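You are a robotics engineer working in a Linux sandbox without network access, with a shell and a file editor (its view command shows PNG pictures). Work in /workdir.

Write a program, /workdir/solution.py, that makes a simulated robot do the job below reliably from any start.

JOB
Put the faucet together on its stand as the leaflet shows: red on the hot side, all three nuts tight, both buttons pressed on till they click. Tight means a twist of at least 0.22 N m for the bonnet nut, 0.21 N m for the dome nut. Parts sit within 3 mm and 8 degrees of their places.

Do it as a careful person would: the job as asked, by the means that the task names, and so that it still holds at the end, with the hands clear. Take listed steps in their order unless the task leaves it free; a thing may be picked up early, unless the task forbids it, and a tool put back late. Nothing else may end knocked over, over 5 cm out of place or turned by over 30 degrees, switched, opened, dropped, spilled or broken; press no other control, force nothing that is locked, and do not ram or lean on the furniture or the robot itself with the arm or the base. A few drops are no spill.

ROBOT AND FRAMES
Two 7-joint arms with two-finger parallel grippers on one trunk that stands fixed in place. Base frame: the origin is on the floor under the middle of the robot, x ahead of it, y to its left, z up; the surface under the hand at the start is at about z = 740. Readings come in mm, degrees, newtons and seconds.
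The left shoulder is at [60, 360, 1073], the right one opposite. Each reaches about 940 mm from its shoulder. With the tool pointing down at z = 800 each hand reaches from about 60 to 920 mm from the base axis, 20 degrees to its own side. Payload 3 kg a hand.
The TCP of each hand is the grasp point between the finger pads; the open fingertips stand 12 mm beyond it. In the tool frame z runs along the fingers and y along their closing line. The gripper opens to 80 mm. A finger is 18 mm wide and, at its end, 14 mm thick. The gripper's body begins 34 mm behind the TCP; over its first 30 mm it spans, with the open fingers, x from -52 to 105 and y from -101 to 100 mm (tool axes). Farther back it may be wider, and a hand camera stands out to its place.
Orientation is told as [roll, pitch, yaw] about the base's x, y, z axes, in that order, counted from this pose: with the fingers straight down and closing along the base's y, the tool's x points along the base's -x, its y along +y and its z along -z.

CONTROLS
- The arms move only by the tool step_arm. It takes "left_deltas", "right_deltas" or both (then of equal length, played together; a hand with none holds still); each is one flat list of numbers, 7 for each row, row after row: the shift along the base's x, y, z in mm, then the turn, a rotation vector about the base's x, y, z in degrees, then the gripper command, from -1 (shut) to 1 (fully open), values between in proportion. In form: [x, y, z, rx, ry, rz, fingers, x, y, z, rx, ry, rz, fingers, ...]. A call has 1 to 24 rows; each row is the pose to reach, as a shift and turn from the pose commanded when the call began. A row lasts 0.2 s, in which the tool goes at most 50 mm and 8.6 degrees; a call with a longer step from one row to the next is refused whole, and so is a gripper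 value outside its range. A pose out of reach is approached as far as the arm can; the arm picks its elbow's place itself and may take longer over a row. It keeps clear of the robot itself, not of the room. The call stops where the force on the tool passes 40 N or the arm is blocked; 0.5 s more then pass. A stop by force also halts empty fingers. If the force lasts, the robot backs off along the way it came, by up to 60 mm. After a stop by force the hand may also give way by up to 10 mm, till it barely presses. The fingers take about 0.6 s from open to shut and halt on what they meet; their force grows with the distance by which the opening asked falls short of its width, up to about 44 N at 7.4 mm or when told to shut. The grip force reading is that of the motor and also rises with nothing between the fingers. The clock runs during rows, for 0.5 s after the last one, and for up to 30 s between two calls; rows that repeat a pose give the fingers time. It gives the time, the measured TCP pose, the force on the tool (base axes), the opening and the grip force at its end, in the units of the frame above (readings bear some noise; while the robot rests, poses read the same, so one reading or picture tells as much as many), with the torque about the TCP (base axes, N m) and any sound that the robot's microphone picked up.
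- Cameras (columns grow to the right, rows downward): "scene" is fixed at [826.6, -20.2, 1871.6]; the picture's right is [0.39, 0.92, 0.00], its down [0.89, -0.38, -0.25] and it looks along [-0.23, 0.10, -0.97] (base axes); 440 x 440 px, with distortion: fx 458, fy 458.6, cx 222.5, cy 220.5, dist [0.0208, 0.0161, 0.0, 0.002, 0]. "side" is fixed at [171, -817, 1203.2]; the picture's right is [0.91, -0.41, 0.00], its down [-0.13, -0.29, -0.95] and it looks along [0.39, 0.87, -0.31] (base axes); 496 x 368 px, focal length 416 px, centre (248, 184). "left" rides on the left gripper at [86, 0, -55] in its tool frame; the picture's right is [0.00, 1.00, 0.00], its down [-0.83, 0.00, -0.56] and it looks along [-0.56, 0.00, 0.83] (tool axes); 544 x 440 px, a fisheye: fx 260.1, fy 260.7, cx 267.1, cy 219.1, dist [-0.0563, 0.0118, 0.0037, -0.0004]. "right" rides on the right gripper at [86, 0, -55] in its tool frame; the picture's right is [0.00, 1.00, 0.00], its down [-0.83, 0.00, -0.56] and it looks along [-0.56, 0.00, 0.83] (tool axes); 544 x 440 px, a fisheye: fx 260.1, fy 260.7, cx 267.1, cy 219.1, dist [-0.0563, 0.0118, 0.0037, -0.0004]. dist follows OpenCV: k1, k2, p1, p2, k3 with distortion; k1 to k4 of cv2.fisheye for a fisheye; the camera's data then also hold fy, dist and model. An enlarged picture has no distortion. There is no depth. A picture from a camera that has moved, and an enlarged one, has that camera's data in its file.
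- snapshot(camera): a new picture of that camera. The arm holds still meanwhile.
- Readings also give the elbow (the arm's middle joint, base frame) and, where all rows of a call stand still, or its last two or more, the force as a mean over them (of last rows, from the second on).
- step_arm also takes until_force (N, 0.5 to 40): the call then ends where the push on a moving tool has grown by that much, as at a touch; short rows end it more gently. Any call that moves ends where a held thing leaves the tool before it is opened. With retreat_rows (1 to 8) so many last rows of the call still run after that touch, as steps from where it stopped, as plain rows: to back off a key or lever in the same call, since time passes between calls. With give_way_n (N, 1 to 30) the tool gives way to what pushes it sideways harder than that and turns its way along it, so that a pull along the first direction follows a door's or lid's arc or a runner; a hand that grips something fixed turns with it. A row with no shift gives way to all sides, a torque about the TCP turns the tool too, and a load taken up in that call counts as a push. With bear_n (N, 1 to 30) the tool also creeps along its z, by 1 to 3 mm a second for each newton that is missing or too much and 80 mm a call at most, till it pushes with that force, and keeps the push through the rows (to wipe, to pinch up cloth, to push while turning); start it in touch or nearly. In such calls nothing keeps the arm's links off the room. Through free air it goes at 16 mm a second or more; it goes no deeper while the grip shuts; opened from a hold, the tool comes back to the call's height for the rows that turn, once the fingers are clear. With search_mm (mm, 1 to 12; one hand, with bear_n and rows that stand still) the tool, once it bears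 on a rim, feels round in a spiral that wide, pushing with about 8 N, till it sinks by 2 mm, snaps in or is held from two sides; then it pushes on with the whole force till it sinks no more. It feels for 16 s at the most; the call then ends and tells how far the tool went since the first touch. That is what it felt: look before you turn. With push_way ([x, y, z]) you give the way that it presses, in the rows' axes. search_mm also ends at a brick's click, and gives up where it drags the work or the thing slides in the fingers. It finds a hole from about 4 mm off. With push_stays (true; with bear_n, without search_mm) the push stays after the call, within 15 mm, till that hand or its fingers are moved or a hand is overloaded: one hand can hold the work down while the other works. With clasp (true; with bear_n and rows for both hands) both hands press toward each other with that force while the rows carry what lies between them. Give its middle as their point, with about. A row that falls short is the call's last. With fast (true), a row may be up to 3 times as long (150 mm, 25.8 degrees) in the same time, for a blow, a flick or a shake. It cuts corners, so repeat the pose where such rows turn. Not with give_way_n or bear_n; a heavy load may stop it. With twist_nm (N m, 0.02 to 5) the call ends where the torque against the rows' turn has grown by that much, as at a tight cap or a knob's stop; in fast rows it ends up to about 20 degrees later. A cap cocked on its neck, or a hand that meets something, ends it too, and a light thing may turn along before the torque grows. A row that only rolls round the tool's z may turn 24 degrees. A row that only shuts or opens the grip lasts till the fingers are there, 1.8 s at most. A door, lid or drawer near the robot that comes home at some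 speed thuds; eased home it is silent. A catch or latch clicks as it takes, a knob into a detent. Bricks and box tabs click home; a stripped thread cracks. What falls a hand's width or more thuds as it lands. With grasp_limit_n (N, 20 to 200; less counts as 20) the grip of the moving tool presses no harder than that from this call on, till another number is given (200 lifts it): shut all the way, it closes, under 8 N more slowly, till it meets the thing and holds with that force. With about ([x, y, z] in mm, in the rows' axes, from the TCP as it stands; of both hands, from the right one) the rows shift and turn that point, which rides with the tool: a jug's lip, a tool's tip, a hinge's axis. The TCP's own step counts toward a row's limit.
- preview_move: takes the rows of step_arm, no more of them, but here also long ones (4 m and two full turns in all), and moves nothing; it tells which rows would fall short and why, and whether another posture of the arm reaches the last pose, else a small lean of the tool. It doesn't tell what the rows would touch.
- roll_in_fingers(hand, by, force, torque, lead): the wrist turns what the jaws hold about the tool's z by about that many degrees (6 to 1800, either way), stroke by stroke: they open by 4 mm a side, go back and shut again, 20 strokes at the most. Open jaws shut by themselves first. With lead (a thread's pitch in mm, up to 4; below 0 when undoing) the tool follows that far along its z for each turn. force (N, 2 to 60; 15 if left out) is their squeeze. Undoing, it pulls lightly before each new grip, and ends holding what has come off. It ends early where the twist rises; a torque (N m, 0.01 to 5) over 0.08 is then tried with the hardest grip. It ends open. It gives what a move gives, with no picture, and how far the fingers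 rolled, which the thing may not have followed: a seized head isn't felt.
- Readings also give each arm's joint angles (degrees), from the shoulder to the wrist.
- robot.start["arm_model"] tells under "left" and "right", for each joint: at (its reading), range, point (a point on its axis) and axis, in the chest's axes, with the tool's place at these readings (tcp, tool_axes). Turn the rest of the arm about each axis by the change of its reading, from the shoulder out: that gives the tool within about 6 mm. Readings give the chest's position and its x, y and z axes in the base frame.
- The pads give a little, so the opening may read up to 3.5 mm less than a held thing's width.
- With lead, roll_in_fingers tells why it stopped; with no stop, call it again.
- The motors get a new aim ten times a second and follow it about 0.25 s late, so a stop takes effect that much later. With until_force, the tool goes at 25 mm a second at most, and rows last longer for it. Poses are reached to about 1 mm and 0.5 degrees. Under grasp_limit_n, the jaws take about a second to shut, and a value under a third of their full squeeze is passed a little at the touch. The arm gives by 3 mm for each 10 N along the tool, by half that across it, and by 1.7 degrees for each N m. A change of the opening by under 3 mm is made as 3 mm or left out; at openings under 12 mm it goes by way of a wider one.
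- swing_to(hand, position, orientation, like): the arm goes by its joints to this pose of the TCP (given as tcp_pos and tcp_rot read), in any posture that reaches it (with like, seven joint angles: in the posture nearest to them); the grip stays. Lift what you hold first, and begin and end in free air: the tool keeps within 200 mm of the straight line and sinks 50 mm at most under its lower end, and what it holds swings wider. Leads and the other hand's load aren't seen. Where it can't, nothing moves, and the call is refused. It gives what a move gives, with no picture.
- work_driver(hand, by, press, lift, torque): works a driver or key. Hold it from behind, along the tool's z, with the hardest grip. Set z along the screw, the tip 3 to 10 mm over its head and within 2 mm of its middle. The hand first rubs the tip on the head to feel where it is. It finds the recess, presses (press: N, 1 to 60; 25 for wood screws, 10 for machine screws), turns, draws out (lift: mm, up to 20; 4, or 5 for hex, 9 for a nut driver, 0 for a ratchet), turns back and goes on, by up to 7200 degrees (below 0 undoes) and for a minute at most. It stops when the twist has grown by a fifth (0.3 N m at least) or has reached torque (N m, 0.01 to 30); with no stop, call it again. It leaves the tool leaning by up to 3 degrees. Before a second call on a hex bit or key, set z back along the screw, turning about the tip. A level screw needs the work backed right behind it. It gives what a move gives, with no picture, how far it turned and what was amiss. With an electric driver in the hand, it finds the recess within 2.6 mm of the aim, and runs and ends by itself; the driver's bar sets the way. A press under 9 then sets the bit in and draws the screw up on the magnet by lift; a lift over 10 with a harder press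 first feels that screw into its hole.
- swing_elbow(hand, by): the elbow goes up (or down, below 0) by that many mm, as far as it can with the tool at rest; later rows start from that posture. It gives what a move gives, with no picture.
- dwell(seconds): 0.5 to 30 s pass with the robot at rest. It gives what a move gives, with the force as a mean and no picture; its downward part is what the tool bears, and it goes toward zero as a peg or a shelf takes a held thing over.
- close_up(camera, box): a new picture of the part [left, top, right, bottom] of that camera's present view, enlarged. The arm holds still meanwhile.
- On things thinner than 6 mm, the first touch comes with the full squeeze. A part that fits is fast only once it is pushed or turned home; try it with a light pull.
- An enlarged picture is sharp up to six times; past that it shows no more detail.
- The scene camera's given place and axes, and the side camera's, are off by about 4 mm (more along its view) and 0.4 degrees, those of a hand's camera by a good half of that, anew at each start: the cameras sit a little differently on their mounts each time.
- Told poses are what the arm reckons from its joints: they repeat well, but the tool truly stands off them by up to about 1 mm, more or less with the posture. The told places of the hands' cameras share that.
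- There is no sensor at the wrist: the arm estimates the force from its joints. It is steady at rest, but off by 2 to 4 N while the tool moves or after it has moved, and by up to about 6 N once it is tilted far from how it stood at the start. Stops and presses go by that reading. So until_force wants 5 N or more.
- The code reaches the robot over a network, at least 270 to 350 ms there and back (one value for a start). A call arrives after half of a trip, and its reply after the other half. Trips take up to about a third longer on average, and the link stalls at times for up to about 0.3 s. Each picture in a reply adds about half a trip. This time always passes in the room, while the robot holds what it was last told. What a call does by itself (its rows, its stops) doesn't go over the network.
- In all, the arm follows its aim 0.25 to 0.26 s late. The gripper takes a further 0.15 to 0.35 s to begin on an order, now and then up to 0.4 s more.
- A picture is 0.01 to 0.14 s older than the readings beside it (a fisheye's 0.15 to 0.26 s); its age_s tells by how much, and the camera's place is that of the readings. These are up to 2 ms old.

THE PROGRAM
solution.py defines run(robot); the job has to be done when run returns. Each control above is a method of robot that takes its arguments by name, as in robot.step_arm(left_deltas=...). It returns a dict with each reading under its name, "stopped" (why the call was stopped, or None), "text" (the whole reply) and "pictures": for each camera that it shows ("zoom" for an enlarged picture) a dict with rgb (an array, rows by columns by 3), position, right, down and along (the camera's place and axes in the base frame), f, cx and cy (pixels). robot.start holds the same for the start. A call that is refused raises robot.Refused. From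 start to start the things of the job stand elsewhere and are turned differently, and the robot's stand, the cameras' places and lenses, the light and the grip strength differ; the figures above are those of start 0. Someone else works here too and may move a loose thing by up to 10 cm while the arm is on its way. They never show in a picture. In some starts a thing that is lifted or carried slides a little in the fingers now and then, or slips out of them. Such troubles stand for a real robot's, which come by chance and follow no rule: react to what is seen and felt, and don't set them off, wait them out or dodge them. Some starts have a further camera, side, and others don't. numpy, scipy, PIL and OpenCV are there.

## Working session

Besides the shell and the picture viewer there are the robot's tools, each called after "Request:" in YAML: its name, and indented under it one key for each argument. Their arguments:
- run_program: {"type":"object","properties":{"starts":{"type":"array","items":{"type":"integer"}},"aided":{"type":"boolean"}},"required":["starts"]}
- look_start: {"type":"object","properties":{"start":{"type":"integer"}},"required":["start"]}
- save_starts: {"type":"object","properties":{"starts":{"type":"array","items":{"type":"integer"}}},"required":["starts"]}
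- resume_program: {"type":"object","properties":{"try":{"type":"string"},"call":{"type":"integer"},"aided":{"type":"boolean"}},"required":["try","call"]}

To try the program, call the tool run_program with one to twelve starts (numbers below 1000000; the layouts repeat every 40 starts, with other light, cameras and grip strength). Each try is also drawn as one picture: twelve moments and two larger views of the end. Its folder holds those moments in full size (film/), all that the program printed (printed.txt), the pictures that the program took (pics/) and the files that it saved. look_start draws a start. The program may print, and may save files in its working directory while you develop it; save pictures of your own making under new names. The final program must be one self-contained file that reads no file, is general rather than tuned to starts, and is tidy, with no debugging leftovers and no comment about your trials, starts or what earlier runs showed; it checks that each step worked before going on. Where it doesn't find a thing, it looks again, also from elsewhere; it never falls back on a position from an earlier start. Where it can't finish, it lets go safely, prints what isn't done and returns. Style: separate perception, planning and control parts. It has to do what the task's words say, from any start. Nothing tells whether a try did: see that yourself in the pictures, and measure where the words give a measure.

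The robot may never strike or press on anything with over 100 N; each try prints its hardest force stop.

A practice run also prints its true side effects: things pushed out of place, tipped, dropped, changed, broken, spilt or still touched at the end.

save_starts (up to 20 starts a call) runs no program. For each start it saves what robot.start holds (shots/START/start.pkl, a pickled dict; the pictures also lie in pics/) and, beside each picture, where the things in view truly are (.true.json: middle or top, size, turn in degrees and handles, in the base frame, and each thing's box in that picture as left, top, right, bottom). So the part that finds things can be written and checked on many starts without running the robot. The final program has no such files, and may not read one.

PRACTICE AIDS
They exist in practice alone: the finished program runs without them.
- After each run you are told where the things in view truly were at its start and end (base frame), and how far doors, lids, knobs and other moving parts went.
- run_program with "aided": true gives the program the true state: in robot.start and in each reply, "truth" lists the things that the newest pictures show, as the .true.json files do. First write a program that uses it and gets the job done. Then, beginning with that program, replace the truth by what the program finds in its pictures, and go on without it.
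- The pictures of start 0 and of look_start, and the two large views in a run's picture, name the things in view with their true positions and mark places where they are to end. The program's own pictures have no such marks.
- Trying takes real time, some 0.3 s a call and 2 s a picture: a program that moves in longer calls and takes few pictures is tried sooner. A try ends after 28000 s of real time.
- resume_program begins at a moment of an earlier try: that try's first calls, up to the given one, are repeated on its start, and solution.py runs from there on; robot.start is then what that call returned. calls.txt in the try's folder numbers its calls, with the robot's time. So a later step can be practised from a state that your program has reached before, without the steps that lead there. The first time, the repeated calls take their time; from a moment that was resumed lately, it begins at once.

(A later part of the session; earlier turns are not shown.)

```bash
cd /workdir/dev; cat p6_job.py
```

```text
# ============================================================================= job

MOST_TRIES = 12
HOME = 2.3                  # a part that is no farther than this from its place is home
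HOVER = 87.0                # the height over the deck at which a held part is checked
THREAD_PITCH = 1.5
TIGHT, TWIST_NOISE = 0.22, 0.07
SEARCH = [0 * X] + [turn(Z * angle) @ X * radius for radius in (1.2, 2.4) for angle in (0, 180, 90, 270)]


def twist_reached(twists):
    """The twist that a nut has had at least, given the readings' noise.

    Once the nut stands, the fingers ratchet over its flats: it is the peaks that count.
    """
    return max((np.mean(sorted(twists[-last:])[-peaks:]) - spare * TWIST_NOISE
                for last, peaks, spare in ((3, 2, 2.2), (12, 3, 1.3), (40, 8, 0.7)) if peaks < len(twists)), default=0.0)


class Job:
    def __init__(self, robot):
        self.link = Link(robot)
        self.arms = [Arm(self.link, side) for side in ('left', 'right')]
        self.scene, self.surveys, self.clicks_before = Scene(), 0, 0
        self.planner = Planner(self.scene, {arm.side: arm.reach for arm in self.arms})

    def arm(self, side):
        return self.arms[side == 'right']

    def other(self, arm):
        return self.arms[arm is self.arms[0]]

    # ---- looking

    def sweep(self, arm):
        """Views from above of the arm's half of the table."""
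        self.other(arm).park()
        views = []
        ahead, aside = ((0, 0), (-50, 70), (20, -70))[self.surveys % 3]
        for x, y, lean in ((500, 430, 12), (740, 430, 0), (720, 140, 0), (500, 140, 12)):
            arm.travel(tool_pose((x + ahead, (y + aside) * arm.outward, 1060), lean=lean))
            views.append(arm.look(carry(arm.pose, (38, 0, 125)), 102))
        arm.camera.table_colour = np.median([view.rgb[::4, ::4] for view in views], axis=(0, 1, 2))
        return views

    def calibrate(self, arm, guess):
        """Learn where the stand is for this hand, and how its camera sits, from six views."""
        self.other(arm).park()
        views = []
        for x, y, z, yaw in ((-50, 0, 190, 0), (40, 0, 130, 0), (0, -20, 130, 90), (0, 50, 190, 90),
                             (-40, 0, 130, 175), (20, 20, 190, 175)):
            pose = tool_pose(guess.position + (x, y * arm.outward, z), -yaw * arm.outward)
            if arm.reach.cost(pose) < np.inf:
                arm.travel(pose)
                views.append(arm.look(guess.position, 125))
        slid = [slide_onto_edges(about_middle(guess, turn(Z * yaw)), views, grid(X, Y, 8, 1)) for yaw in range(-4, 5, 2)]
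        stand = fit(max(slid, key=lambda thing: thing.score), views, [5, 5, 0, 0, 0, 3], reach=6, camera=arm.camera)
        log('calibrated', arm.side, stand, len(views))
        if stand.score < 0.45:
            raise Trouble('the stand was not seen clearly')
        self.scene.stand[arm.side] = stand.pose

    def survey(self):
        views = [view for arm in self.arms for view in self.sweep(arm)]
        self.surveys += 1
        if len(self.scene.stand) < 2:
            guesses = Mosaic(views).candidates(STAND, 1)
            if not guesses:
                raise Trouble('the stand was not found')
            for arm in self.arms[::-1]:
                self.calibrate(arm, guesses[0])
        self.scene.take_stock('right', Mosaic(views))
        log('survey; missing', [shape.name for shape in self.scene.missing()], len(self.scene.furniture))

    def locate(self, arm, thing, views):
        """Refit a lying part to close views."""
        others = self.scene.around(arm.side, thing)
        found = relocate(thing, views, others, self.scene.upset)
        (found.score > 0.45 and confirms(views[-1], found, others) > 0.3 and found.shape is thing.shape and not found.shape.tumbled_from) or log('  located', found, confirms(views[-1], found, others), error(found), show=(views[-1], [found], others))
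        if found.score < 0.3 or confirms(views[-1], found, others) < 0.12:
            self.scene.loose.remove(thing)
            raise Trouble(f'the {thing.shape.name} is not where it was')
        thing.shape, thing.pose = found.shape, found.pose

    def measure_load(self, arm):
        """Refit the part in the fingers."""
        held = arm.held
        if not arm.holds():
            raise Trouble(f'the {held.shape.name} has slipped out')
        if held.shape is SPOUT and abs(arm.load.pose[2, 2]) < 0.8:      # only chrome shows: it would mislead
            return
        view = arm.look(carry(arm.pose, Z * 15), 45) if held.shape is SPOUT else arm.look(held.middle, held.shape.span)
        others = self.scene.around(arm.side, held)
        found = refit_held(held, arm.pose, view, others)
        if held.shape.part is ROD:
            view = arm.look(found.position, 25)
            found = find_tip(found, arm.pose, view, others)
        log('  in hand', found, 'shift', (inverse(arm.pose) @ found.pose - arm.load.pose)[:3, 3], 'turn', np.linalg.norm(rotvec_of((inverse(held.pose) @ found.pose)[:3, :3])), error(found), show=(view, [found], others))
        arm.load = Thing(held.shape, inverse(arm.pose) @ found.pose, found.score)

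    # ---- taking and setting down

    def close_on(self, arm, thing, grasp):
        """Grip a thing, which the fingers centre and align between them."""
        arm.grip(thing, grasp.width)
        load = inverse(arm.pose) @ thing.pose
        if thing.shape.part.round:
            load = frame(rotation=turn_between(load[:3, 2], load[:3, 2] * (X + Z))) @ load
        load[1, 3] -= load[1, 3] if thing.shape.part.round else carry(load, grasp.pose[:3, 3])[1]
        arm.load = Thing(thing.shape, load)
        log('  gripped', arm.opening, arm.reading('gripper_force'))
        self.measure_load(arm)

    def pick(self, errand):
        """Take a part from where it lies; gives the arm that holds it."""
        arm, thing, grasp = self.arm(errand.side), errand.thing, errand.grasp
        planned, tool = replace(thing), thing.pose @ grasp.pose
        log('pick', thing, arm.side, 'yaw %.0f lean %.0f cost' % (heading(-tool[:3, 0]), 180 - tilt_of(tool)), errand.cost)

        def sight(views):
            views = [*views, arm.look(thing.middle, thing.shape.span)]
            self.locate(arm, thing, views)
            now = shifted(tool, thing.position - planned.position) if thing.shape.round else thing.pose @ grasp.pose
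            if thing.shape is not planned.shape or not alike(now, tool, 5, 10) or arm.reach.cost(now) == np.inf:
                raise Trouble(f'the {thing.shape.name} has moved')
            return views, now

        self.other(arm).park()
        arm.set_opening(grasp.opening)
        arm.travel(at_height(tool, travel_height(tool)))
        self.scene.review(arm.side, arm.look(thing.middle, 130))
        if thing not in self.scene.loose:
            raise Trouble(f'the {thing.shape.name} is not where it was')
        views, aim = sight([])
        drop = max(thing.skin[:, 2].max() - lowest_point(aim, grasp.opening), 0) + 6
        arm.move(shifted(aim, Z * (drop + 15)), shifted(aim, Z * drop))
        views, aim = sight(views)
        arm.move(shifted(aim, Z * drop))
        self.planner.failures.append(aim)       # till the grip has worked
        arm.feel(-Z * drop, 12, 4)
        if arm.pose[2, 3] > aim[2, 3] + 2.5:
            raise Trouble(f'the fingers met something beside the {thing.shape.name}')
        if not thing.shape.leans:
            sight(views)
        self.scene.loose.remove(thing)
        self.close_on(arm, thing, grasp)
        self.planner.failures.pop()
        way_out = self.planner.way_out(arm.side, thing)
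        if way_out.any():
            arm.move(shifted(arm.aim, Z * 2), shifted(arm.aim, Z * 2 + way_out), step=8)
        arm.move(shifted(arm.aim, Z * 30), step=15)
        if thing.shape is ROD:      # its tip shows only once it is out of the holder
            arm.rise()
            self.measure_load(arm)
        return arm

    def set_down(self, arm):
        """Put the held part on a free spot of the table."""
        self.other(arm).park()
        self.measure_load(arm)
        width = arm.opening + 2
        cost, pose = self.planner.resting_place(arm.side, arm.held, Grasp(inverse(arm.load.pose), width))
        if cost == np.inf:
            raise Trouble(f'there is no room for the {arm.load.shape.name}')
        log('set down at', pose[:3, 3])
        arm.travel(shifted(pose, Z * 60) @ inverse(arm.load.pose))
        self.measure_load(arm)
        tool = pose @ inverse(arm.load.pose)
        arm.move(shifted(tool, Z * 8), step=20)
        arm.drive(shifted(tool, -Z * 3), 6)
        self.scene.loose += at_rest(Thing(arm.load.shape, pose))
        arm.open(width + 10)
        arm.move(shifted(arm.aim, Z * 60), step=20)

    def reach_for(self, taker, giver, grasp):
        """Bring a hand up to the part that the other one offers and grip it; gives the part as that hand sees it."""
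        view = taker.look(carry(giver.held.pose, (-20, 0, 30)), 75)
        part = find_offered(giver.held, giver.hand, view)
        log('  offered', part, (inverse(giver.held.pose) @ part.pose)[:3, 3], error(part), show=(view, [part], [giver.hand]))
        taker.move(part.pose @ grasp.pose @ frame(-Z * 35))
        views = [view, taker.look(carry(part.pose, (-20, 0, 30)), 70)]
        part = fit(part, views, [2, 2, 2, 2, 2, 2], [giver.hand], 4)
        log('  offered', part, (inverse(giver.held.pose) @ part.pose)[:3, 3], error(part), show=(views[-1], [part], [giver.hand]))
        if part.score < 0.3 or not giver.holds():
            raise Trouble(f'the {part.shape.name} was not seen in the other hand')
        tool = part.pose @ grasp.pose
        taker.move(tool @ frame(-Z * 30), tool, step=10)
        taker.grip(part, grasp.width)
        taker.load = Thing(part.shape, inverse(taker.pose) @ part.pose)
        return part

    def hand_over(self, giver):
        """Pass the spout, held by its tube, to the other hand, which takes it by the hub; gives that arm."""
        taker, grasp = self.other(giver), plain_grasps(SPOUT)[0]
        cost, pose = self.planner.meeting(giver.side, Grasp(inverse(giver.load.pose), giver.opening))
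        if cost == np.inf:
            raise Trouble('the hands can not meet')
        giver.travel(pose @ inverse(giver.load.pose))
        self.measure_load(giver)
        standoff = pose @ grasp.pose @ frame(-Z * 90)
        taker.set_opening(grasp.opening + 8)
        taker.travel(standoff)
        try:
            spout = self.reach_for(taker, giver, grasp)
        except Trouble:
            taker.open(80)
            taker.move(standoff, step=20)
            raise
        giver.open(giver.opening + 14)
        giver.move(giver.aim @ frame(-Z * 70), step=20)
        self.close_on(taker, spout, grasp)
        giver.park()
        return taker

    def make_room(self):
        """Shift the parts that the growing faucet would keep the hands from."""
        things = self.planner.shut_in()
        log('shut in', *things)
        for _ in range(8):
            errand = self.planner.shifting([thing for thing in things if thing in self.scene.loose])
            if errand is None:
                return
            self.set_down(self.pick(errand))

    def fetch(self, step):
        """Take a step's part so that it can be put in its place; gives the arm that holds it."""
        for _ in range(8):
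            if not self.scene.lying(step.shape):
                self.survey()
            errand = self.planner.fetching(step)
            if errand:
                arm = self.pick(errand)
                return self.hand_over(arm) if step.shape is SPOUT else arm
            errand = self.planner.shifting(self.scene.lying(step.shape))
            if errand is None:
                break
            self.set_down(self.pick(errand))
        for thing in self.scene.lying(step.shape):      # it may have been mistaken: look anew
            self.scene.loose.remove(thing)
        raise Trouble(f'no hand can take the {step.shape.name}')

    # ---- putting on

    def height(self, arm):
        """Of the held part's foot over the deck."""
        return arm.held.position[2] - self.scene.stand[arm.side][2, 3]

    def tool_for(self, arm, goal, height):
        """The tool's pose that holds the part over its goal, with its foot at a height over the deck."""
        return at_height(goal, self.scene.stand[arm.side][2, 3] + height) @ inverse(arm.load.pose)

    def align(self, arm, goal, height):
        tool = self.tool_for(arm, goal, height)
        for _ in range(5):
            arm.move(shifted(tool, Z * 4), step=12)
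            arm.move(tool, step=4)
            if apart(arm.held.pose, goal) < 0.35:
                break
        log('  aligned', _, (arm.pose - tool)[:3, 3], rotvec_of((inverse(goal) @ arm.held.pose)[:3, :3]))

    def sink(self, arm, goal, height, force):
        """Push the held part down to a height, as far as a force takes it; tells the height that it got to."""
        return height + arm.drive(self.tool_for(arm, goal, height), force)

    def hover(self, arm, step):
        """Carry the held part over its place and check it there; gives its goal."""
        cost, goal = self.planner.goal(arm.side, step, Grasp(inverse(arm.load.pose), arm.opening))
        if cost == np.inf:
            raise Trouble(f'the {step.shape.name} is held so that it can not be put on')
        tool = self.tool_for(arm, goal, HOVER)
        if apart(arm.aim, tool) < 10:
            arm.move(at_height(arm.aim, tool[2, 3]), tool, step=15)
        else:
            arm.travel(tool)
        self.measure_load(arm)
        return goal

    def put_on(self, arm, step):
        """Lower the held part into its place, feeling round for the way in, and let go of it there."""
        for offset in SEARCH:
            goal = shifted(self.hover(arm, step), offset)
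            self.align(arm, goal, step.entry + 1.5)
            depth = max(step.caught - 3, step.release)
            height = self.sink(arm, goal, depth, LIGHT_PUSH)
            if step.caught < height < step.entry - 4:
                height = self.sink(arm, goal, depth, 2 * LIGHT_PUSH)
            log('  sank to', height, offset)
            if height < step.caught:
                break
        else:
            raise Trouble(f'{step.title} does not go in')
        height = self.sink(arm, goal, step.release, step.force)
        log('  released at', height, 'clicks', self.link.clicks)
        self.scene.built.append(step.part)
        arm.open(arm.opening + 9)
        arm.rise()
        return height

    def approach(self, plan, opening, purpose):
        """Bring the hand of a plan (cost, side, pose) over its pose; gives that arm and the pose."""
        if plan[0] == np.inf:
            raise Trouble(f'there is no room to {purpose}')
        arm, tool = self.arm(plan[1]), plan[2]
        self.other(arm).park()
        arm.set_opening(opening)
        arm.travel(shifted(tool, Z * 75))
        return arm, tool

    def ease_down(self, step):
        """Work the gasket down from the valves' tops, keeping it level, or it jams; tells the height that it got to.

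        Flat fingertips push it till the post stops the hand; a leaning grip takes it on from there.
        """
        width, start, end = GRIPS[GASKET][1], VALVE_TOP - 4.5, 10.5
        tools = [tool_pose((2.5, 0, start + step.top + FINGERTIP), yaw) for yaw in (0, 180)]
        arm, tool = self.approach(self.planner.at_the_post(tools, 40), 40, f'push {step.title} down')
        arm.move(shifted(tool, Z * 10), step=15)
        short = arm.drive(tool, FIRM_PUSH - 4)
        for radius in (2, 3.5, 5):
            if short > 2:       # it is caught on a valve's rim
                short = arm.wiggle(tool, radius)
        start += short
        log('  pushed to', start, arm.side, check(self, step))
        arm.rise()
        tools = [tool_pose((3.5, 5 * way, end + 10.5), 90 * way, 37) for way in (1, -1)]
        arm, tool = self.approach(self.planner.at_the_post(tools, width + 10), width + 10, f'grip {step.title}')
        arm.move(shifted(tool, Z * (start - end + 5)), step=12)
        arm.move(shifted(tool, Z * (start - end)), step=4)
        arm.grip(step.part, width)
        end += arm.drive(tool, FIRM_PUSH)
        log('  eased to', end, arm.side, check(self, step))
        arm.open(width + 10)
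        arm.rise()
        return end

    def press(self, step, height, force, nudge=0.0):
        """Press with the fingertips on a part whose foot is below a height; tells how far it is from home."""
        arm, tool = self.approach(self.planner.pressing(step, nudge), step.straddle, f'press {step.title}')
        arm.move(shifted(tool, Z * (height - step.place[2] + 8)), step=15)
        proud = arm.drive(shifted(tool, -Z * 4), force) - 4
        arm.rise()
        log('  pressed', step.title, arm.side, proud, 'clicks', self.link.clicks, check(self, step))
        return proud

    def screw(self, step, proud):
        """Turn a nut down from so far above its place, a quarter turn at a time; tells the twist that it took."""
        width, thread = GRIPS[step.shape][1], proud * 360 / THREAD_PITCH
        arm, home = self.approach(self.planner.screwing(step), width + 9, f'turn {step.title}')
        twists, reached = [], 0.0

        def at(turned, angle):
            left = max(thread - turned - angle, 0) * THREAD_PITCH / 360
            return shifted(home, Z * left) @ frame(rotation=turn(Z * (angle - 45)))

        def stroke(turned, stride):
            for angle in np.arange(stride, 91, stride):
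                arm.follow([at(turned, angle - back) for back in np.arange(stride - 7.5, -1, -7.5)])
                yield arm.twist()

        arm.move(shifted(at(0, 45), Z * 50))
        if arm.feel(-Z * 50, 12, 4):
            raise Trouble(f'the fingers met something beside {step.title}')
        arm.follow([at(0, angle) for angle in (22.5, 0)], fast=True)
        idle = np.mean(list(stroke(0, 7.5)))        # what is read with nothing in the fingers
        for turned in range(0, int(thread) + 630, 90):
            arm.follow([at(turned, angle) for angle in (67.5, 45, 22.5, 0)], fast=True)
            arm.settle()
            arm.grip(step.part, width)
            for twist in stroke(turned, 7.5 if turned > thread - 330 else 90):
                twists.append(twist - idle)
                reached = max(reached, twist_reached(twists[:-2]))      # two more steps for good measure
                if reached > TIGHT:
                    break
            arm.open(width + 9)
            if reached > TIGHT:
                break
        log('  tight', turned, 'of', thread, np.array(twists[-12:]), 'idle', idle, np.median(twists), reached)
        arm.move(at(turned, 45))
        arm.rise()
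        return reached

    # ---- the whole job

    def carry_out(self, step):
        """Do a step, or what is left of it, and check it."""
        height = step.entry
        if len(self.scene.built) == STEPS.index(step):
            if step.shape in (CARTRIDGES['red'], SPOUT):
                self.make_room()
            self.clicks_before = self.link.clicks
            height = self.put_on(self.fetch(step), step)
            if step.shape is GASKET:
                height = self.ease_down(step)
        unclicked = step.clicks and self.link.clicks == self.clicks_before
        proud = self.press(step, height, FIRM_PUSH if step.shape is GASKET or unclicked else LIGHT_PUSH)
        if step.screwed and -HOME < proud < step.caught - step.place[2] + 1:
            twist = self.screw(step, proud)
            if twist < TIGHT / 2:
                raise Trouble(f'{step.title} does not get tight')
            if twist < TIGHT:
                print(f'Not sure that {step.title} is tight: the fingers slip at {twist:.2f} N m or a little more.')
            proud = self.press(step, height, LIGHT_PUSH)
        for nudge in (-7, 0, 7, 0):
            if proud > HOME / 2:
                proud = self.press(step, height, FIRM_PUSH, nudge)
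        if abs(proud) > HOME:
            self.scene.built.pop()
            if proud > 0:
                self.scene.loose.append(Thing(step.shape, shifted(self.scene.stand['right'] @ step.part.pose, Z * proud)))
            raise Trouble(f'{step.title} is not home')
        if step.clicks and self.link.clicks == self.clicks_before:
            raise Trouble(f'{step.title} has not clicked')

    def free_hands(self):
        """Set down what the hands hold and take them up into free air."""
        for arm in self.arms:
            if arm.load is not None and not arm.holds():
                arm.load = None
            if arm.load is None and arm.opening < 75:
                arm.open(arm.opening + 5)
            arm.rise()
        for arm in self.arms:
            if arm.load is not None:
                self.set_down(arm)

    def attempt(self, action, *arguments):
        """Try an action till it works, freeing the hands and looking for lost parts after each trouble."""
        for tries in range(MOST_TRIES):
            try:
                if tries:
                    self.free_hands()
                    if self.scene.stand and self.scene.missing():
                        self.survey()
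                return action(*arguments)
            except Trouble as trouble:
                print(f'Trouble: {trouble}.')
                log('TROUBLE', check(self, None))
        raise Trouble(f'{MOST_TRIES} tries were not enough')

    def assemble(self):
        """Tells which steps are left undone."""
        done = 0
        try:
            self.attempt(self.survey)
            for step in STEPS:
                self.attempt(self.carry_out, step)
                done += 1
                save(self, 'step%d' % done)
        except Trouble as trouble:
            print(f'Giving up: {trouble}.')
        return STEPS[done:]

    def withdraw(self):
        self.free_hands()
        for arm in self.arms:
            arm.park()


def run(robot):
    job = Job(robot)
    undone = job.assemble()
    try:
        job.attempt(job.withdraw)
    except Trouble:
        print('The hands are not clear.')
    print('Not done: ' + ', '.join(step.title for step in undone) if undone else 'The faucet is put together.')
```

```bash
cd /workdir/dev; cat p4_planning.py | head -300
```

```text
# ======================================================================== planning

TRAVEL_Z = 898.0        # the hand and its load pass over everything on the table at this height
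MOST_STRETCH, EASY_STRETCH = 715.0, 660.0       # from the shoulder to the wrist
LEAST_STRETCH, CRAMPED_STRETCH = 220.0, 330.0
MOST_TWIST, EASY_TWIST = 152.0, 110.0           # of the last joint, from the middle of its range
LEAST_FLEX, EASY_FLEX = 22.0, 40.0              # between the forearm and the tool
LIGHT_PUSH, FIRM_PUSH = 10.0, 34.0
QUARTER_TURN = 20.0     # the cost of leaving a part a quarter turn from upright
MAKESHIFT = 70.0        # the cost of letting go of a part so that it may tip over

# Where each part is gripped: the height of the TCP over the part's foot, and the part's width there.
GRIPS = {GASKET: (11.5, 55), PLATE: (14, 55), SEAT: (17, 20), BONNET: (18, 35), DOME: (14.5, 28), SLEEVE: (31, 45),
         HANDLE: (18, 40), ROD: (110, 14.6), SPOUT: (42, 30),
         **{shape: (48, 8) for shape in CARTRIDGES.values()}, **{shape: (14, 22) for shape in BUTTONS.values()}}


class Reach:
    """What an arm can reach with its elbow up."""
    UPPER_ARM, FOREARM, WRIST_LINK, HAND = 327.0, 393.0, 88.0, 207.0

    def __init__(self, start, side):
        model = start['arm_model'][side]
        self.shoulder = np.array(start['chest position']) + np.array(model['point'][0]) @ start['chest axes']
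        self.middle_twist = np.mean(model['range'][6]) * np.sign(np.dot(model['axis'][6], model['tool_axes'][2]) * -1)

    def bend(self, pose, swivel=0.0):
        """With the elbow swung so far aside: the wrist, the forearm's direction and that on to the tool's axis."""
        fingers = pose[:3, 2]
        wrist = flange = pose[:3, 3] - self.HAND * fingers
        for _ in range(3):
            stretch, way = np.linalg.norm(wrist - self.shoulder), unit(wrist - self.shoulder)
            cosine = (self.FOREARM ** 2 + stretch ** 2 - self.UPPER_ARM ** 2) / (2 * self.FOREARM * stretch)
            dip, aside = np.arccos(min(cosine, 1.0)) - np.radians(12), np.radians(swivel)
            down = unit(way * way[2] - Z)
            forearm = way * np.cos(dip) + (down * np.cos(aside) + np.cross(way, down) * np.sin(aside)) * np.sin(dip)
            link = unit(forearm - (forearm @ fingers) * fingers)
            wrist = flange - self.WRIST_LINK * link
        return wrist, forearm, link

    def posture(self, pose):
        """The stretch, the twist and the flex with which the arm holds the tool in a pose."""
        wrist, forearm, link = self.bend(pose)
        twist = np.degrees(np.arctan2(np.cross(link, pose[:3, 0]) @ pose[:3, 2], -link @ pose[:3, 0]))
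        flex = np.degrees(np.arccos(forearm @ pose[:3, 2])) * (link[:2] @ (wrist - self.shoulder)[:2] > 0)
        return np.linalg.norm(wrist - self.shoulder), wrap(twist - self.middle_twist), flex

    def limbs(self, pose):
        """The room that the wrist and the forearm may take, wherever the arm puts its elbow."""
        solids = []
        for swivel in (-32, 0, 32):
            wrist, forearm, link = self.bend(pose, swivel)
            hinge = np.cross(link, pose[:3, 2])
            solids += [Cylinder(wrist - 45 * hinge, wrist + 40 * hinge, 50),
                       Cylinder(wrist + 40 * hinge, wrist + 130 * hinge, 56),
                       Cylinder(wrist, wrist - 300 * forearm, 52),
                       Cylinder(wrist + 80 * hinge, wrist + 40 * hinge - 170 * forearm, 45),
                       Cylinder(wrist, wrist + (self.WRIST_LINK + 45) * link, 52)]
        return solids

    def cost(self, pose, room=0.0):
        """How awkward a pose is; infinite if it is out of reach or leaves less room than asked to twist."""
        stretch, twist, flex = self.posture(pose)
        twist = abs(twist) + room
        if not LEAST_STRETCH < stretch < MOST_STRETCH or twist > MOST_TWIST or flex < LEAST_FLEX:
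            return np.inf
        return (stretch / 600 + 3 * ramp(stretch, EASY_STRETCH, MOST_STRETCH)
                + 2 * ramp(stretch, CRAMPED_STRETCH, LEAST_STRETCH) + 2 * ramp(flex, EASY_FLEX, LEAST_FLEX)
                + twist / 200 + 2 * ramp(twist, EASY_TWIST, MOST_TWIST))

    def route(self, start, goal, step=45.0):
        """Poses along the straight line to a goal that turn the way round which the last joint allows."""
        first, last = start[:3, :3], goal[:3, :3]
        swing = rotvec_of(turn_between(first[:, 2], last[:, 2]))
        roll = rotvec_of(last @ (turn(swing) @ first).T) @ -last[:, 2]
        unrolled = self.posture(frame(goal[:3, 3], turn(swing) @ first))[1]
        drift = wrap(unrolled - self.posture(start)[1])
        wanted = self.posture(goal)[1] - self.posture(start)[1] - drift
        roll += 360 * round((wanted - roll) / 360) * (abs(roll) > 25)
        shift = goal[:3, 3] - start[:3, 3]
        count = int(np.ceil(max(1, np.linalg.norm(shift) / step, np.hypot(np.linalg.norm(swing), roll) / 8)))
        return [frame(start[:3, 3] + share * shift, turn(share * swing) @ first @ turn(-Z * share * roll))
                for share in np.arange(1, count + 1) / count]


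@dataclass(eq=False)
class Grasp:
    pose: np.ndarray        # of the tool, in the part's frame
    width: float
    cost: float = 0.0
    play: float = 12.0      # how much wider than the part the fingers open

    @property
    def opening(self):
        return self.width + self.play


def tool_pose(position, yaw=0.0, lean=0.0):
    """The tool pointing down, then leaning about its closing line (above 0: the camera rises)."""
    return frame(position, turn(Z * yaw) @ turn(Y * lean) @ TOOL_DOWN)


def plain_grasps(shape, spacing=15.0):
    """The grasps with which a part can be put in its place."""
    height, width = GRIPS[shape]
    if shape in (GASKET, PLATE):        # at the middle: held to one side, they wedge on the post
        return [Grasp(tool_pose((3.5, 0, height), yaw), width) for yaw in (90, -90)]
    if shape is SPOUT:                  # leaning away from the hand that holds the tube
        return [Grasp(tool_pose(Z * height, 180, -10), width)]
    return [Grasp(tool_pose(Z * height, yaw), width) for yaw in np.arange(0, 360, spacing)]


def tube_grasp(spout, index=3, share=0.63, way=1, roll=0):
    """From above on a lying spout's tube; with way 1 the camera is on the outlet's side."""
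    up, tube = Y * np.sign(spout.pose[2, 1]), SPOUT.solids[index]
    axes = np.stack([way * tube.axis, np.cross(-up, way * tube.axis), -up], 1)
    middle = frame(tube.start + share * (tube.end - tube.start), axes @ turn(X * roll))
    return Grasp(middle @ frame(Z * -4), 2 * tube.radius, abs(roll) / 10 + (index == 4))


def righting_grasps(shape):
    """From above on a part that has fallen over, with the closing line across its axis."""
    part = shape.part
    width = GRIPS[part][1]
    if shape.round:
        middle = frame(Z * min(part.height / 2, part.height - 8.5), turn(X * 180))
        return [Grasp(middle @ tool_pose(Z * 6, yaw), width) for yaw in range(0, 360, 15)]
    spots = [(11, 20), (40, 8)] if part in CARTRIDGES.values() else [(107 if part is ROD else part.height / 2, width)]
    return [Grasp(frame(Z * z, turn(X * -90)) @ tool_pose(Z * 6, yaw), width) for z, width in spots for yaw in (90, -90)]


def upright_grasps(thing):
    """All grasps from straight above with which a part can be taken from where it lies."""
    if thing.shape is SPOUT:
        up = np.sign(thing.pose[2, 1])
        return [tube_grasp(thing, *spot, way, roll) for spot in ((2, 0.45), (2, 0.8), (3, 0.5), (4, 0.5))
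                for way in (1, -1) for roll in (0, 15, -15)] + \
               [Grasp(frame((0, 4 * up, 24.5), np.stack([way * up * X, way * Z, -up * Y], 1)), 49, 1.0) for way in (1, -1)]
    if thing.shape in (GASKET, PLATE):      # across the strip, or over one end with a finger in the big hole
        height, width = GRIPS[thing.shape]
        return [Grasp(tool_pose((3.5, y, height), yaw), width, abs(y) / 40)
                for y in (-60, -48, -24, 0, 24, 48, 60) for yaw in (90, -90)] + \
               [Grasp(tool_pose((0, y, height + 1), yaw), 20.5, 3.0, 8.5) for y in (72.5, -72.5) for yaw in (0, 180)]
    return righting_grasps(thing.shape) if thing.shape.tumbled_from else plain_grasps(thing.shape, 7.5)


def leaned(grasp, lean, corner):
    """The grasp, leaning about its closing line, and holding so many mm toward the pads' lower corners."""
    pad = frame((np.sign(lean) * corner, 0, max(6, 5 + abs(lean) / 12 + corner / 4)))
    return replace(grasp, pose=grasp.pose @ frame(Z * 6, turn(Y * lean)) @ inverse(pad),
                   cost=grasp.cost + abs(lean) / 10 + 2 * (corner > 2))


def off_the_table(thing, grasp):
    """The grasp, drawn back as far as the hand needs to stay off the table; none if that is too far."""
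    rise = max(0.0, TABLE_Z + 1 - lowest_point(thing.pose @ grasp.pose, grasp.opening))
    if rise < (3.5 if thing.shape.part.round else 6):
        return replace(grasp, pose=shifted(grasp.pose, thing.pose[2, :3] * rise))
    return None


def carrying_grasps(thing):
    """All grasps with which a part can be taken from where it lies, leaning ones too."""
    leans = [(0, 0)] + [(way * angle, 2 * (angle > 30)) for angle in range(12, 53, 4) for way in (1, -1)]
    leans += [(way * angle, 5) for angle in (32, 36, 40) for way in (1, -1) if thing.shape.height > 15]
    grasps = [off_the_table(thing, leaned(grasp, *lean)) for grasp in upright_grasps(thing) for lean in leans]
    return [grasp for grasp in grasps if grasp]


def fetching_grasps(thing):
    """The grasps with which a part can be taken on its way to the faucet."""
    if thing.shape is ROD:
        return carrying_grasps(thing)
    if thing.shape.part is ROD:     # leaning back over its knob
        return [grasp for grasp in carrying_grasps(thing) if grasp.pose[2, 2] < -0.6]
    if thing.shape.tumbled_from:
        return []
    return [tube_grasp(thing)] if thing.shape is SPOUT else plain_grasps(thing.shape)


def shifting_grasps(thing):
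    """The grasps with which a part can be set down elsewhere; those that right a fallen one cost least."""
    if thing.shape is ROD:
        return []
    if not thing.shape.tumbled_from:
        return carrying_grasps(thing)
    return [replace(grasp, cost=grasp.cost + cheapest(ways_to_rest(thing.shape, grasp))[0])
            for grasp in carrying_grasps(thing)]


def next_grasps(shape, rest):
    """If a part is let go on its side in a pose over the origin: how it then lies, and the grasps that right it."""
    for thing in at_rest(Thing(shape, shifted(rest, Z * TABLE_Z))):
        if thing.shape in ON_ITS_SIDE.values():
            grasps = [grasp for grasp in fetching_grasps(thing) or shifting_grasps(thing) if grasp.cost < QUARTER_TURN]
            return Thing(thing.shape, shifted(thing.pose, -Z * TABLE_Z)), grasps
    return None, []


class Obstacles:
    """The things around a place, as points, also lowered: what comes from above has to pass them."""
    DROPS = (0, 12, 25, 50, 80, 120)

    def __init__(self, things, place, span=260):
        self.things, self.points, self.owners = things, np.zeros((0, 3)), np.zeros(0, int)
        for index, thing in enumerate(things):
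            skin = thing.skin[np.linalg.norm(thing.skin[:, :2] - place[:2], axis=1) < span]
            if len(skin):
                points = np.vstack([skin - Z * drop for drop in self.DROPS])
                points = points[points[:, 2] > TABLE_Z]
                points = points[np.unique(np.rint(points / 3) @ [1, 1e3, 1e6], return_index=True)[1]]
                self.points = np.vstack([self.points, points])
                self.owners = np.append(self.owners, np.full(len(points), index))

    def clearance(self, body, above=-np.inf):
        """How near a body comes to the points above a height (30 at most), and to which thing."""
        local = carry(inverse(body.pose), self.points)
        best, owner = 30.0, None
        for solid in body.shape.solids:
            low, high = solid.bounds
            near = np.all((local > low - best) & (local < high + best), 1) & (self.points[:, 2] > above)
            if near.any():
                distances = solid.distance(local[near])
                if distances.min() < best:
                    best, owner = distances.min(), self.things[self.owners[near][distances.argmin()]]
        return best, owner

    @cached_property
    def tall(self):
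        points = np.vstack([thing.skin for thing in self.things] + [np.zeros((0, 3))])
        return points[points[:, 2] > TABLE_Z + 25]

    def meet(self, solids):
        """Whether the table or something tall, near or far, touches one of the solids."""
        for solid in solids:
            low, high = solid.bounds
            near = self.tall[np.all((self.tall > low - 2) & (self.tall < high + 2), 1)]
            if low[2] < TABLE_Z + 15 or np.any(solid.distance(near) < 2):
                return True
        return False

    def hide(self, tool, point):
        """Whether something stands between the hand's camera and a point."""
        ray = point + np.linspace(0.1, 1, 25)[:, None] * (carry(tool, (86, 0, -55)) - point)
        return any(thing.distance(ray).min() < 0 for thing in self.things)


def crowding(clearance):
    return np.inf if clearance < 1.5 else 4 * ramp(-clearance, -12, -1.5) ** 2


def corners_of(solids):
    return np.vstack([np.stack(np.meshgrid(*np.transpose(solid.bounds)), -1).reshape(-1, 3) for solid in solids])


FINGER_CORNERS, PALM_CORNERS = corners_of(gripper(0).solids[:3]), corners_of(PALM[:-1])


def lowest_point(pose, opening):
    """The height of the fingertips, or of the hand's body with 4 mm to spare."""
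    fingers = np.vstack([(FINGER_CORNERS + Y * opening / 2) * (1, way, 1) for way in (1, -1)])
    return pose[2, 3] + min((fingers @ pose[2, :3]).min(), (PALM_CORNERS @ pose[2, :3]).min() - 4)


def rate_grasps(reach, thing, grasps, obstacles, enough=6):
    """The best of the grasps that are free and in reach, with their whole costs; also the things in the way."""
    costs = [grasp.cost + max(reach.cost(thing.pose @ grasp.pose),
                              reach.cost(at_height(thing.pose @ grasp.pose, TRAVEL_Z + 30))) for grasp in grasps]
    rated, blockers = [], []
    for index in np.argsort(costs):
        if costs[index] == np.inf or (len(rated) >= enough and costs[index] > rated[enough - 1].cost):
            break
        grasp = grasps[index]
        tool = thing.pose @ grasp.pose
        for play in (12, 5) if grasp.play == 12 else [grasp.play]:
            clearance, blocker = obstacles.clearance(Thing(gripper(grasp.width + play), tool))
            if clearance > 4:
                break
        if crowding(clearance) == np.inf:
            blockers.append(blocker)
        elif lowest_point(tool, grasp.width + play) > TABLE_Z - 1 and not obstacles.meet(reach.limbs(tool)):
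            cost = costs[index] + crowding(clearance) + (play < 12) + 2 * obstacles.hide(tool, tool[:3, 3] - Z * 5)
            rated = sorted([*rated, Grasp(grasp.pose, grasp.width, cost, play)], key=lambda other: other.cost)
    return rated, blockers


def tool_cost(reach, tool, opening, obstacles, room=0.0):
    """How awkward it is to come down to a pose, and to twist by room degrees either way there."""
    cost = max(reach.cost(tool, room), reach.cost(shifted(tool, Z * 100), room))
    if cost == np.inf or lowest_point(tool, opening) < TABLE_Z - 1 or obstacles.meet(reach.limbs(tool)):
        return np.inf
    hands = [Thing(gripper(opening), shifted(tool, Z) @ frame(rotation=turn(Z * twist))) for twist in {-room, 0, room}]
    return cost + crowding(min(obstacles.clearance(hand)[0] for hand in hands) + 1.5)


def ways_to_rest(shape, grasp):
    """(cost, pose) in which a part can be let go over the table's origin with the hand clear of it, the best first.

    A part may be let go a little high or tilted. Failing all else, it is let go with the tool upright.
    """
```

```bash
cd /workdir/dev; sed -n 301,560p p4_planning.py
```

```text
    part, closing = shape.part, grasp.pose[:3, 1]
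    rests = [(0, rest[:3, :3]) for rest in part.rests if part is not ROD]
    if part.round:
        rests += [(QUARTER_TURN, turn(X * 90) @ turn(Z * (way - heading(closing)))) for way in (0, 180)]
    if part in EITHER_WAY_UP or part in UPSIDE_DOWN:
        rests.append((2 * QUARTER_TURN * (part in UPSIDE_DOWN), turn(X * 180)))
    tilts = [(abs(tilt) / 3, turn(closing * tilt)) for tilt in ((0, 5, -5, 10, -10, 14, -14) if part.round else (0,))]
    choices = [(cost + more, rest @ tilt) for cost, rest in rests for more, tilt in tilts]
    ways = []
    for cost, rotation in [*choices, (MAKESHIFT, TOOL_DOWN @ grasp.pose[:3, :3].T)]:
        if rotation[2] @ grasp.pose[:3, 2] < -0.4:
            pose = centred(shape, frame(-Z * (part.skin @ rotation[2]).min(), rotation))
            rise = max(0.0, -lowest_point(pose @ grasp.pose, grasp.opening))
            if rise < 6:
                ways.append((cost + rise / 2, shifted(pose, Z * rise)))
    return sorted(ways, key=lambda way: way[0])


def travel_height(tool, load=None):
    """The height of the TCP at which the hand, turned like this, and its load pass over everything."""
    lowest = lowest_point(tool, 40)
    if load is not None:
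        lowest = min(lowest, carry(tool, load.skin)[:, 2].min())
    return TRAVEL_Z + tool[2, 3] - lowest


@dataclass(eq=False)
class Step:
    """A step of the leaflet. Heights are over the deck."""
    title: str
    shape: Shape
    place: tuple            # of the part's foot, in the stand's frame
    entry: float            # from this height down, its foot may touch the stand
    caught: float           # below this height, it has found its way in
    release: float          # the hand takes it down to this height, or as far as it goes
    top: float              # the height of the face that is pressed once it is home
    straddle: float = 0.0   # the opening of the fingers that press it
    force: float = LIGHT_PUSH
    screwed: bool = False
    clicks: bool = False

    @property
    def part(self):
        return Thing(self.shape, frame(self.place))


def both_sides(title, shapes, foot, *numbers, **more):
    return [Step(f'{title} on the {side} side', shape, (0, y, foot), *numbers, **more)
            for side, y, shape in zip(('hot', 'cold'), (VALVE_Y, -VALVE_Y), shapes)]


STEPS = [
    Step('the gasket', GASKET, (0, 0, 0), 75, 72, 28.7, 3, 21, FIRM_PUSH),
    Step('the deck plate', PLATE, (0, 0, 3), 75, 28.8, 27, 13, 21),
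    *both_sides('the valve seat', [SEAT] * 2, 4, 30, 28, 25, VALVE_TOP),
    *both_sides('the cartridge', CARTRIDGES.values(), 14, 30, 28.5, 12, 73, force=FIRM_PUSH),
    *both_sides('the bonnet nut', [BONNET] * 2, 21.5, 73, 29, 24, 37.5, 14, screwed=True),
    Step('the spout', SPOUT, (0, 0, 13.5), 75, 16.5, 11.5, 63, 14),
    Step('the dome nut', DOME, (0, 0, 63), 75, 74, 70, 81, screwed=True),
    *both_sides('the trim sleeve', [SLEEVE] * 2, 13, 73, 17, 11, 43, 14),
    *both_sides('the handle', [HANDLE] * 2, 43, 73, 47, 41, 67, 14),
    *both_sides('the button', BUTTONS.values(), 68, 73, 72, 66.5, 79, force=FIRM_PUSH, clicks=True),
    Step('the lift rod', ROD, (ROD_X, 0, -12), 32, -8, -14, 104),
]


@dataclass(eq=False)
class Errand:
    """A hand takes a part with a grasp."""
    cost: float
    side: str
    thing: Thing
    grasp: Grasp


def cheapest(options):
    """Of (cost, ...) entries the one that costs least; an infinite cost if there is none."""
    return min(options, key=lambda option: option[0], default=(np.inf, None))


def opposite(side):
    return 'right' if side == 'left' else 'left'


class Planner:
    """Chooses hands, grasps and poses from what is known of the scene."""

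    def __init__(self, scene, reaches):
        self.scene, self.reaches = scene, reaches
        self.failures = []      # the tool's poses in which grasps have gone wrong

    def obstacles(self, side, place, without=None, more=()):
        return Obstacles([*self.scene.things(side, without), *more], place)

    def grasps(self, side, thing, grasps, more=()):
        for tool in self.failures:
            grasps = [replace(grasp, cost=grasp.cost + 5 * alike(thing.pose @ grasp.pose, tool, 15, 25))
                      for grasp in grasps]
        return rate_grasps(self.reaches[side], thing, grasps, self.obstacles(side, thing.position, thing, more))

    def goal(self, side, step, grasp, thing=None):
        """(cost, pose) in which a hand best brings a part to its place."""
        stand = self.scene.stand[side]
        goals = [stand @ frame((*step.place[:2], max(step.release, step.place[2]) + 2))]
        if step.shape.round:
            own = heading(-grasp.pose[:3, 0])
            goals = [goals[0] @ frame(rotation=turn(Z * (yaw - own))) for yaw in range(0, 360, 30)]
        obstacles = Obstacles(self.scene.things(side, thing, STEPS.index(step)), goals[0][:3, 3])
        return cheapest([(tool_cost(self.reaches[side], goal @ grasp.pose, grasp.width + 7, obstacles, 45 * step.screwed)
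                          + 2 * obstacles.hide(goal @ grasp.pose, goal[:3, 3] + Z * step.shape.height), goal)
                         for goal in goals])

    def meeting(self, side, grasp):
        """(cost, pose) in which a hand that holds the spout's tube best offers the hub to the other hand."""
        outward, up = (1 if side == 'left' else -1), -np.sign(grasp.pose[1, 2])
        axes = np.stack([up * outward * X, up * unit((0, outward, 1)), unit((0, -outward, 1))], 1)
        poses = [frame((x, 0, 1010), turn(Z * yaw) @ axes) @ frame((40, 0, -40))
                 for x in (500, 560) for yaw in range(-30, 31, 15)]
        taking = plain_grasps(SPOUT)[0].pose
        return cheapest([(self.reaches[side].cost(pose @ grasp.pose) + self.reaches[opposite(side)].cost(pose @ taking),
                          pose) for pose in poses])

    def fetching(self, step):
        """The best errand that gets a step's part to its place, if there is one."""
        errands = []
        for thing in self.scene.lying(step.shape):
            for side in self.reaches:
                grasps = self.grasps(side, thing, fetching_grasps(thing))[0]
                for grasp in grasps[:1] if step.shape.round and step.shape is not ROD else grasps:
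                    if thing.shape is SPOUT:
                        rest = self.meeting(side, grasp)[0] + self.goal(opposite(side), step, plain_grasps(SPOUT)[0], thing)[0]
                    else:
                        rest = self.goal(side, step, grasp, thing)[0]
                    errands.append(Errand(grasp.cost + rest, side, thing, grasp))
        return min((errand for errand in errands if errand.cost < np.inf), key=lambda errand: errand.cost, default=None)

    def faucet(self, side, steps):
        """The parts that some steps put on the stand."""
        return [Thing(step.shape, self.scene.stand[side] @ step.part.pose) for step in steps]

    def free_spots(self, side, thing):
        """Places in front of the robot with room for a part and a hand, the best first."""
        others = [*self.scene.things(side, thing), *self.faucet(side, STEPS)]
        taken = cKDTree(np.vstack([other.skin[:, :2] for other in others]))
        spots = np.stack(np.meshgrid(np.arange(410, 680, 20), np.arange(-420, 421, 20), [TABLE_Z]), -1).reshape(-1, 3)
        room = taken.query(spots[:, :2])[0] - np.linalg.norm((thing.shape.skin - thing.shape.middle)[:, :2], axis=1).max()
        costs = np.abs(spots[:, 1]) / 200 + np.abs(spots[:, 0] - 450) / 200 - np.minimum(room, 70) / 25
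        useful = (room > 15) & (np.linalg.norm(spots - thing.middle, axis=1) > 60)
        chosen = []
        for spot in spots[useful][np.argsort(costs[useful])]:
            if all(np.linalg.norm(spot - other) > 45 for other in chosen):
                chosen.append(spot)
        return chosen[:20]

    def resting_place(self, side, thing, grasp):
        """(cost, pose) in which a hand best lets go of a part on the table, or of the rod in its holder."""
        holders = [other.pose for other in self.scene.furniture if other.shape is HOLDER]
        if thing.shape is ROD and holders:
            poses = [holders[0] @ frame(ROD_SOCKET, turn(Z * yaw)) for yaw in range(0, 360, 30)]
            return cheapest([(self.reaches[side].cost(pose @ grasp.pose), pose) for pose in poses])
        spots = self.free_spots(side, thing)
        yaws = range(-60, 61, 30) if thing.shape is SPOUT else range(0, 360, 30)
        for price, rest in ways_to_rest(thing.shape, grasp):
            fallen, sequels = next_grasps(thing.shape, rest)
            for spot in spots:
                obstacles = self.obstacles(side, spot, thing)
                options = []
                for place in [frame(spot, turn(Z * yaw)) for yaw in yaws]:
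                    cost = price + tool_cost(self.reaches[side], place @ rest @ grasp.pose, grasp.opening, obstacles)
                    if sequels and cost < np.inf:
                        then = Thing(fallen.shape, place @ fallen.pose)
                        cost += min([sequel.cost / 2 for reach in self.reaches.values()
                                     for sequel in rate_grasps(reach, then, sequels, obstacles, 1)[0]], default=np.inf)
                    options.append((cost, place @ rest))
                if cheapest(options)[0] < np.inf:
                    return cheapest(options)
        return np.inf, None

    def shifting(self, things, depth=2):
        """The best errand that moves one of the things to a free spot, or else one of those in their way."""
        errands, blockers = [], []
        for thing in things:
            for side in self.reaches:
                grasps, in_the_way = self.grasps(side, thing, shifting_grasps(thing))
                blockers += in_the_way
                for grasp in grasps:
                    cost = self.resting_place(side, thing, grasp)[0]
                    if cost < MAKESHIFT:
                        errands.append(Errand(grasp.cost + cost, side, thing, grasp))
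                        break
        blockers = [thing for thing in self.scene.loose if thing in blockers and thing.shape not in (ROD, GASKET)]
        if not errands and blockers and depth:
            return self.shifting(blockers, depth - 1)
        return min(errands, key=lambda errand: errand.cost, default=None)

    def shut_in(self):
        """The loose parts that no hand could fetch when their turn comes, with the faucet as it will then be."""
        order, things = [step.shape for step in STEPS], []
        for thing in self.scene.loose:
            index = order.index(thing.shape.part)
            later = [other for other in self.scene.loose
                     if other is not thing and order.index(other.shape.part) >= index]
            for side, reach in self.reaches.items():
                then = [Thing(STAND, self.scene.stand[side]), *self.faucet(side, STEPS[:index]), *self.scene.furniture]
                if rate_grasps(reach, thing, fetching_grasps(thing), Obstacles(then + later, thing.position), 1)[0]:
                    break
            else:
                things.append(thing)
        return things

    def way_out(self, side, thing):
        """The least level shift that takes a lying part out from under the deck's edge."""
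        stand = self.scene.stand[side]
        skin, (low, high) = carry(inverse(stand), thing.skin), STAND.solids[0].bounds
        skin = skin[skin[:, 2] < low[2]]
        shifts = [length * way for length in range(0, 60, 3) for way in (X, -X, Y, -Y)]
        return next((stand[:3, :3] @ shift for shift in shifts
                     if not np.all((skin + shift > low - 2.5)[:, :2] & (skin + shift < high + 2.5)[:, :2], 1).any()), 0 * X)

    def at_the_post(self, tools, opening):
        """(cost, side, pose): the best hand and the best of some poses, given in the stand's frame."""
        options = []
        for side, reach in self.reaches.items():
            stand = self.scene.stand[side]
            obstacles = Obstacles(self.scene.furniture + self.scene.loose, stand[:3, 3])
            options += [(tool_cost(reach, stand @ tool, opening, obstacles) + index / 100, side, stand @ tool)
                        for index, tool in enumerate(tools)]
        return cheapest(options)

    def screwing(self, step):
        """(cost, side, pose) in which a hand best holds a nut that is home, in the middle of a stroke."""
        grasp = plain_grasps(step.shape)[0]
        goals = {side: self.goal(side, step, grasp) for side in self.reaches}
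        return cheapest([(cost, side, at_height(goal, self.scene.stand[side][2, 3] + step.place[2]) @ grasp.pose)
                         for side, (cost, goal) in goals.items()])

    def pressing(self, step, nudge=0.0):
        """(cost, side, pose) in which a hand's fingertips best press on a part that is home.

        A strip is pressed so far from its middle line: that frees one that has rolled and jammed.
        """
        if step.shape in (GASKET, PLATE):       # leaning, so that the hand's body clears the post
            return self.at_the_post([tool_pose((nudge, 0, step.top), yaw, 45) @ frame((9, 0, -FINGERTIP))
                                     for yaw in (180, 165, 195, 0, 15, -15)], step.straddle)
        options = []
        for side, reach in self.reaches.items():
            spot = self.scene.stand[side] @ frame((*step.place[:2], step.top))
            obstacles = Obstacles([thing for thing in self.scene.things(side)
                                   if thing.shape is STAND and step.place[1] or apart(thing.pose, spot) > 10], spot[:3, 3])
            tools = [spot @ tool_pose(Z * FINGERTIP, yaw) for yaw in range(0, 360, 30)]
            options += [(tool_cost(reach, tool, step.straddle, obstacles) + index / 100, side, tool)
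                        for index, tool in enumerate(tools)]
        return cheapest(options)
```

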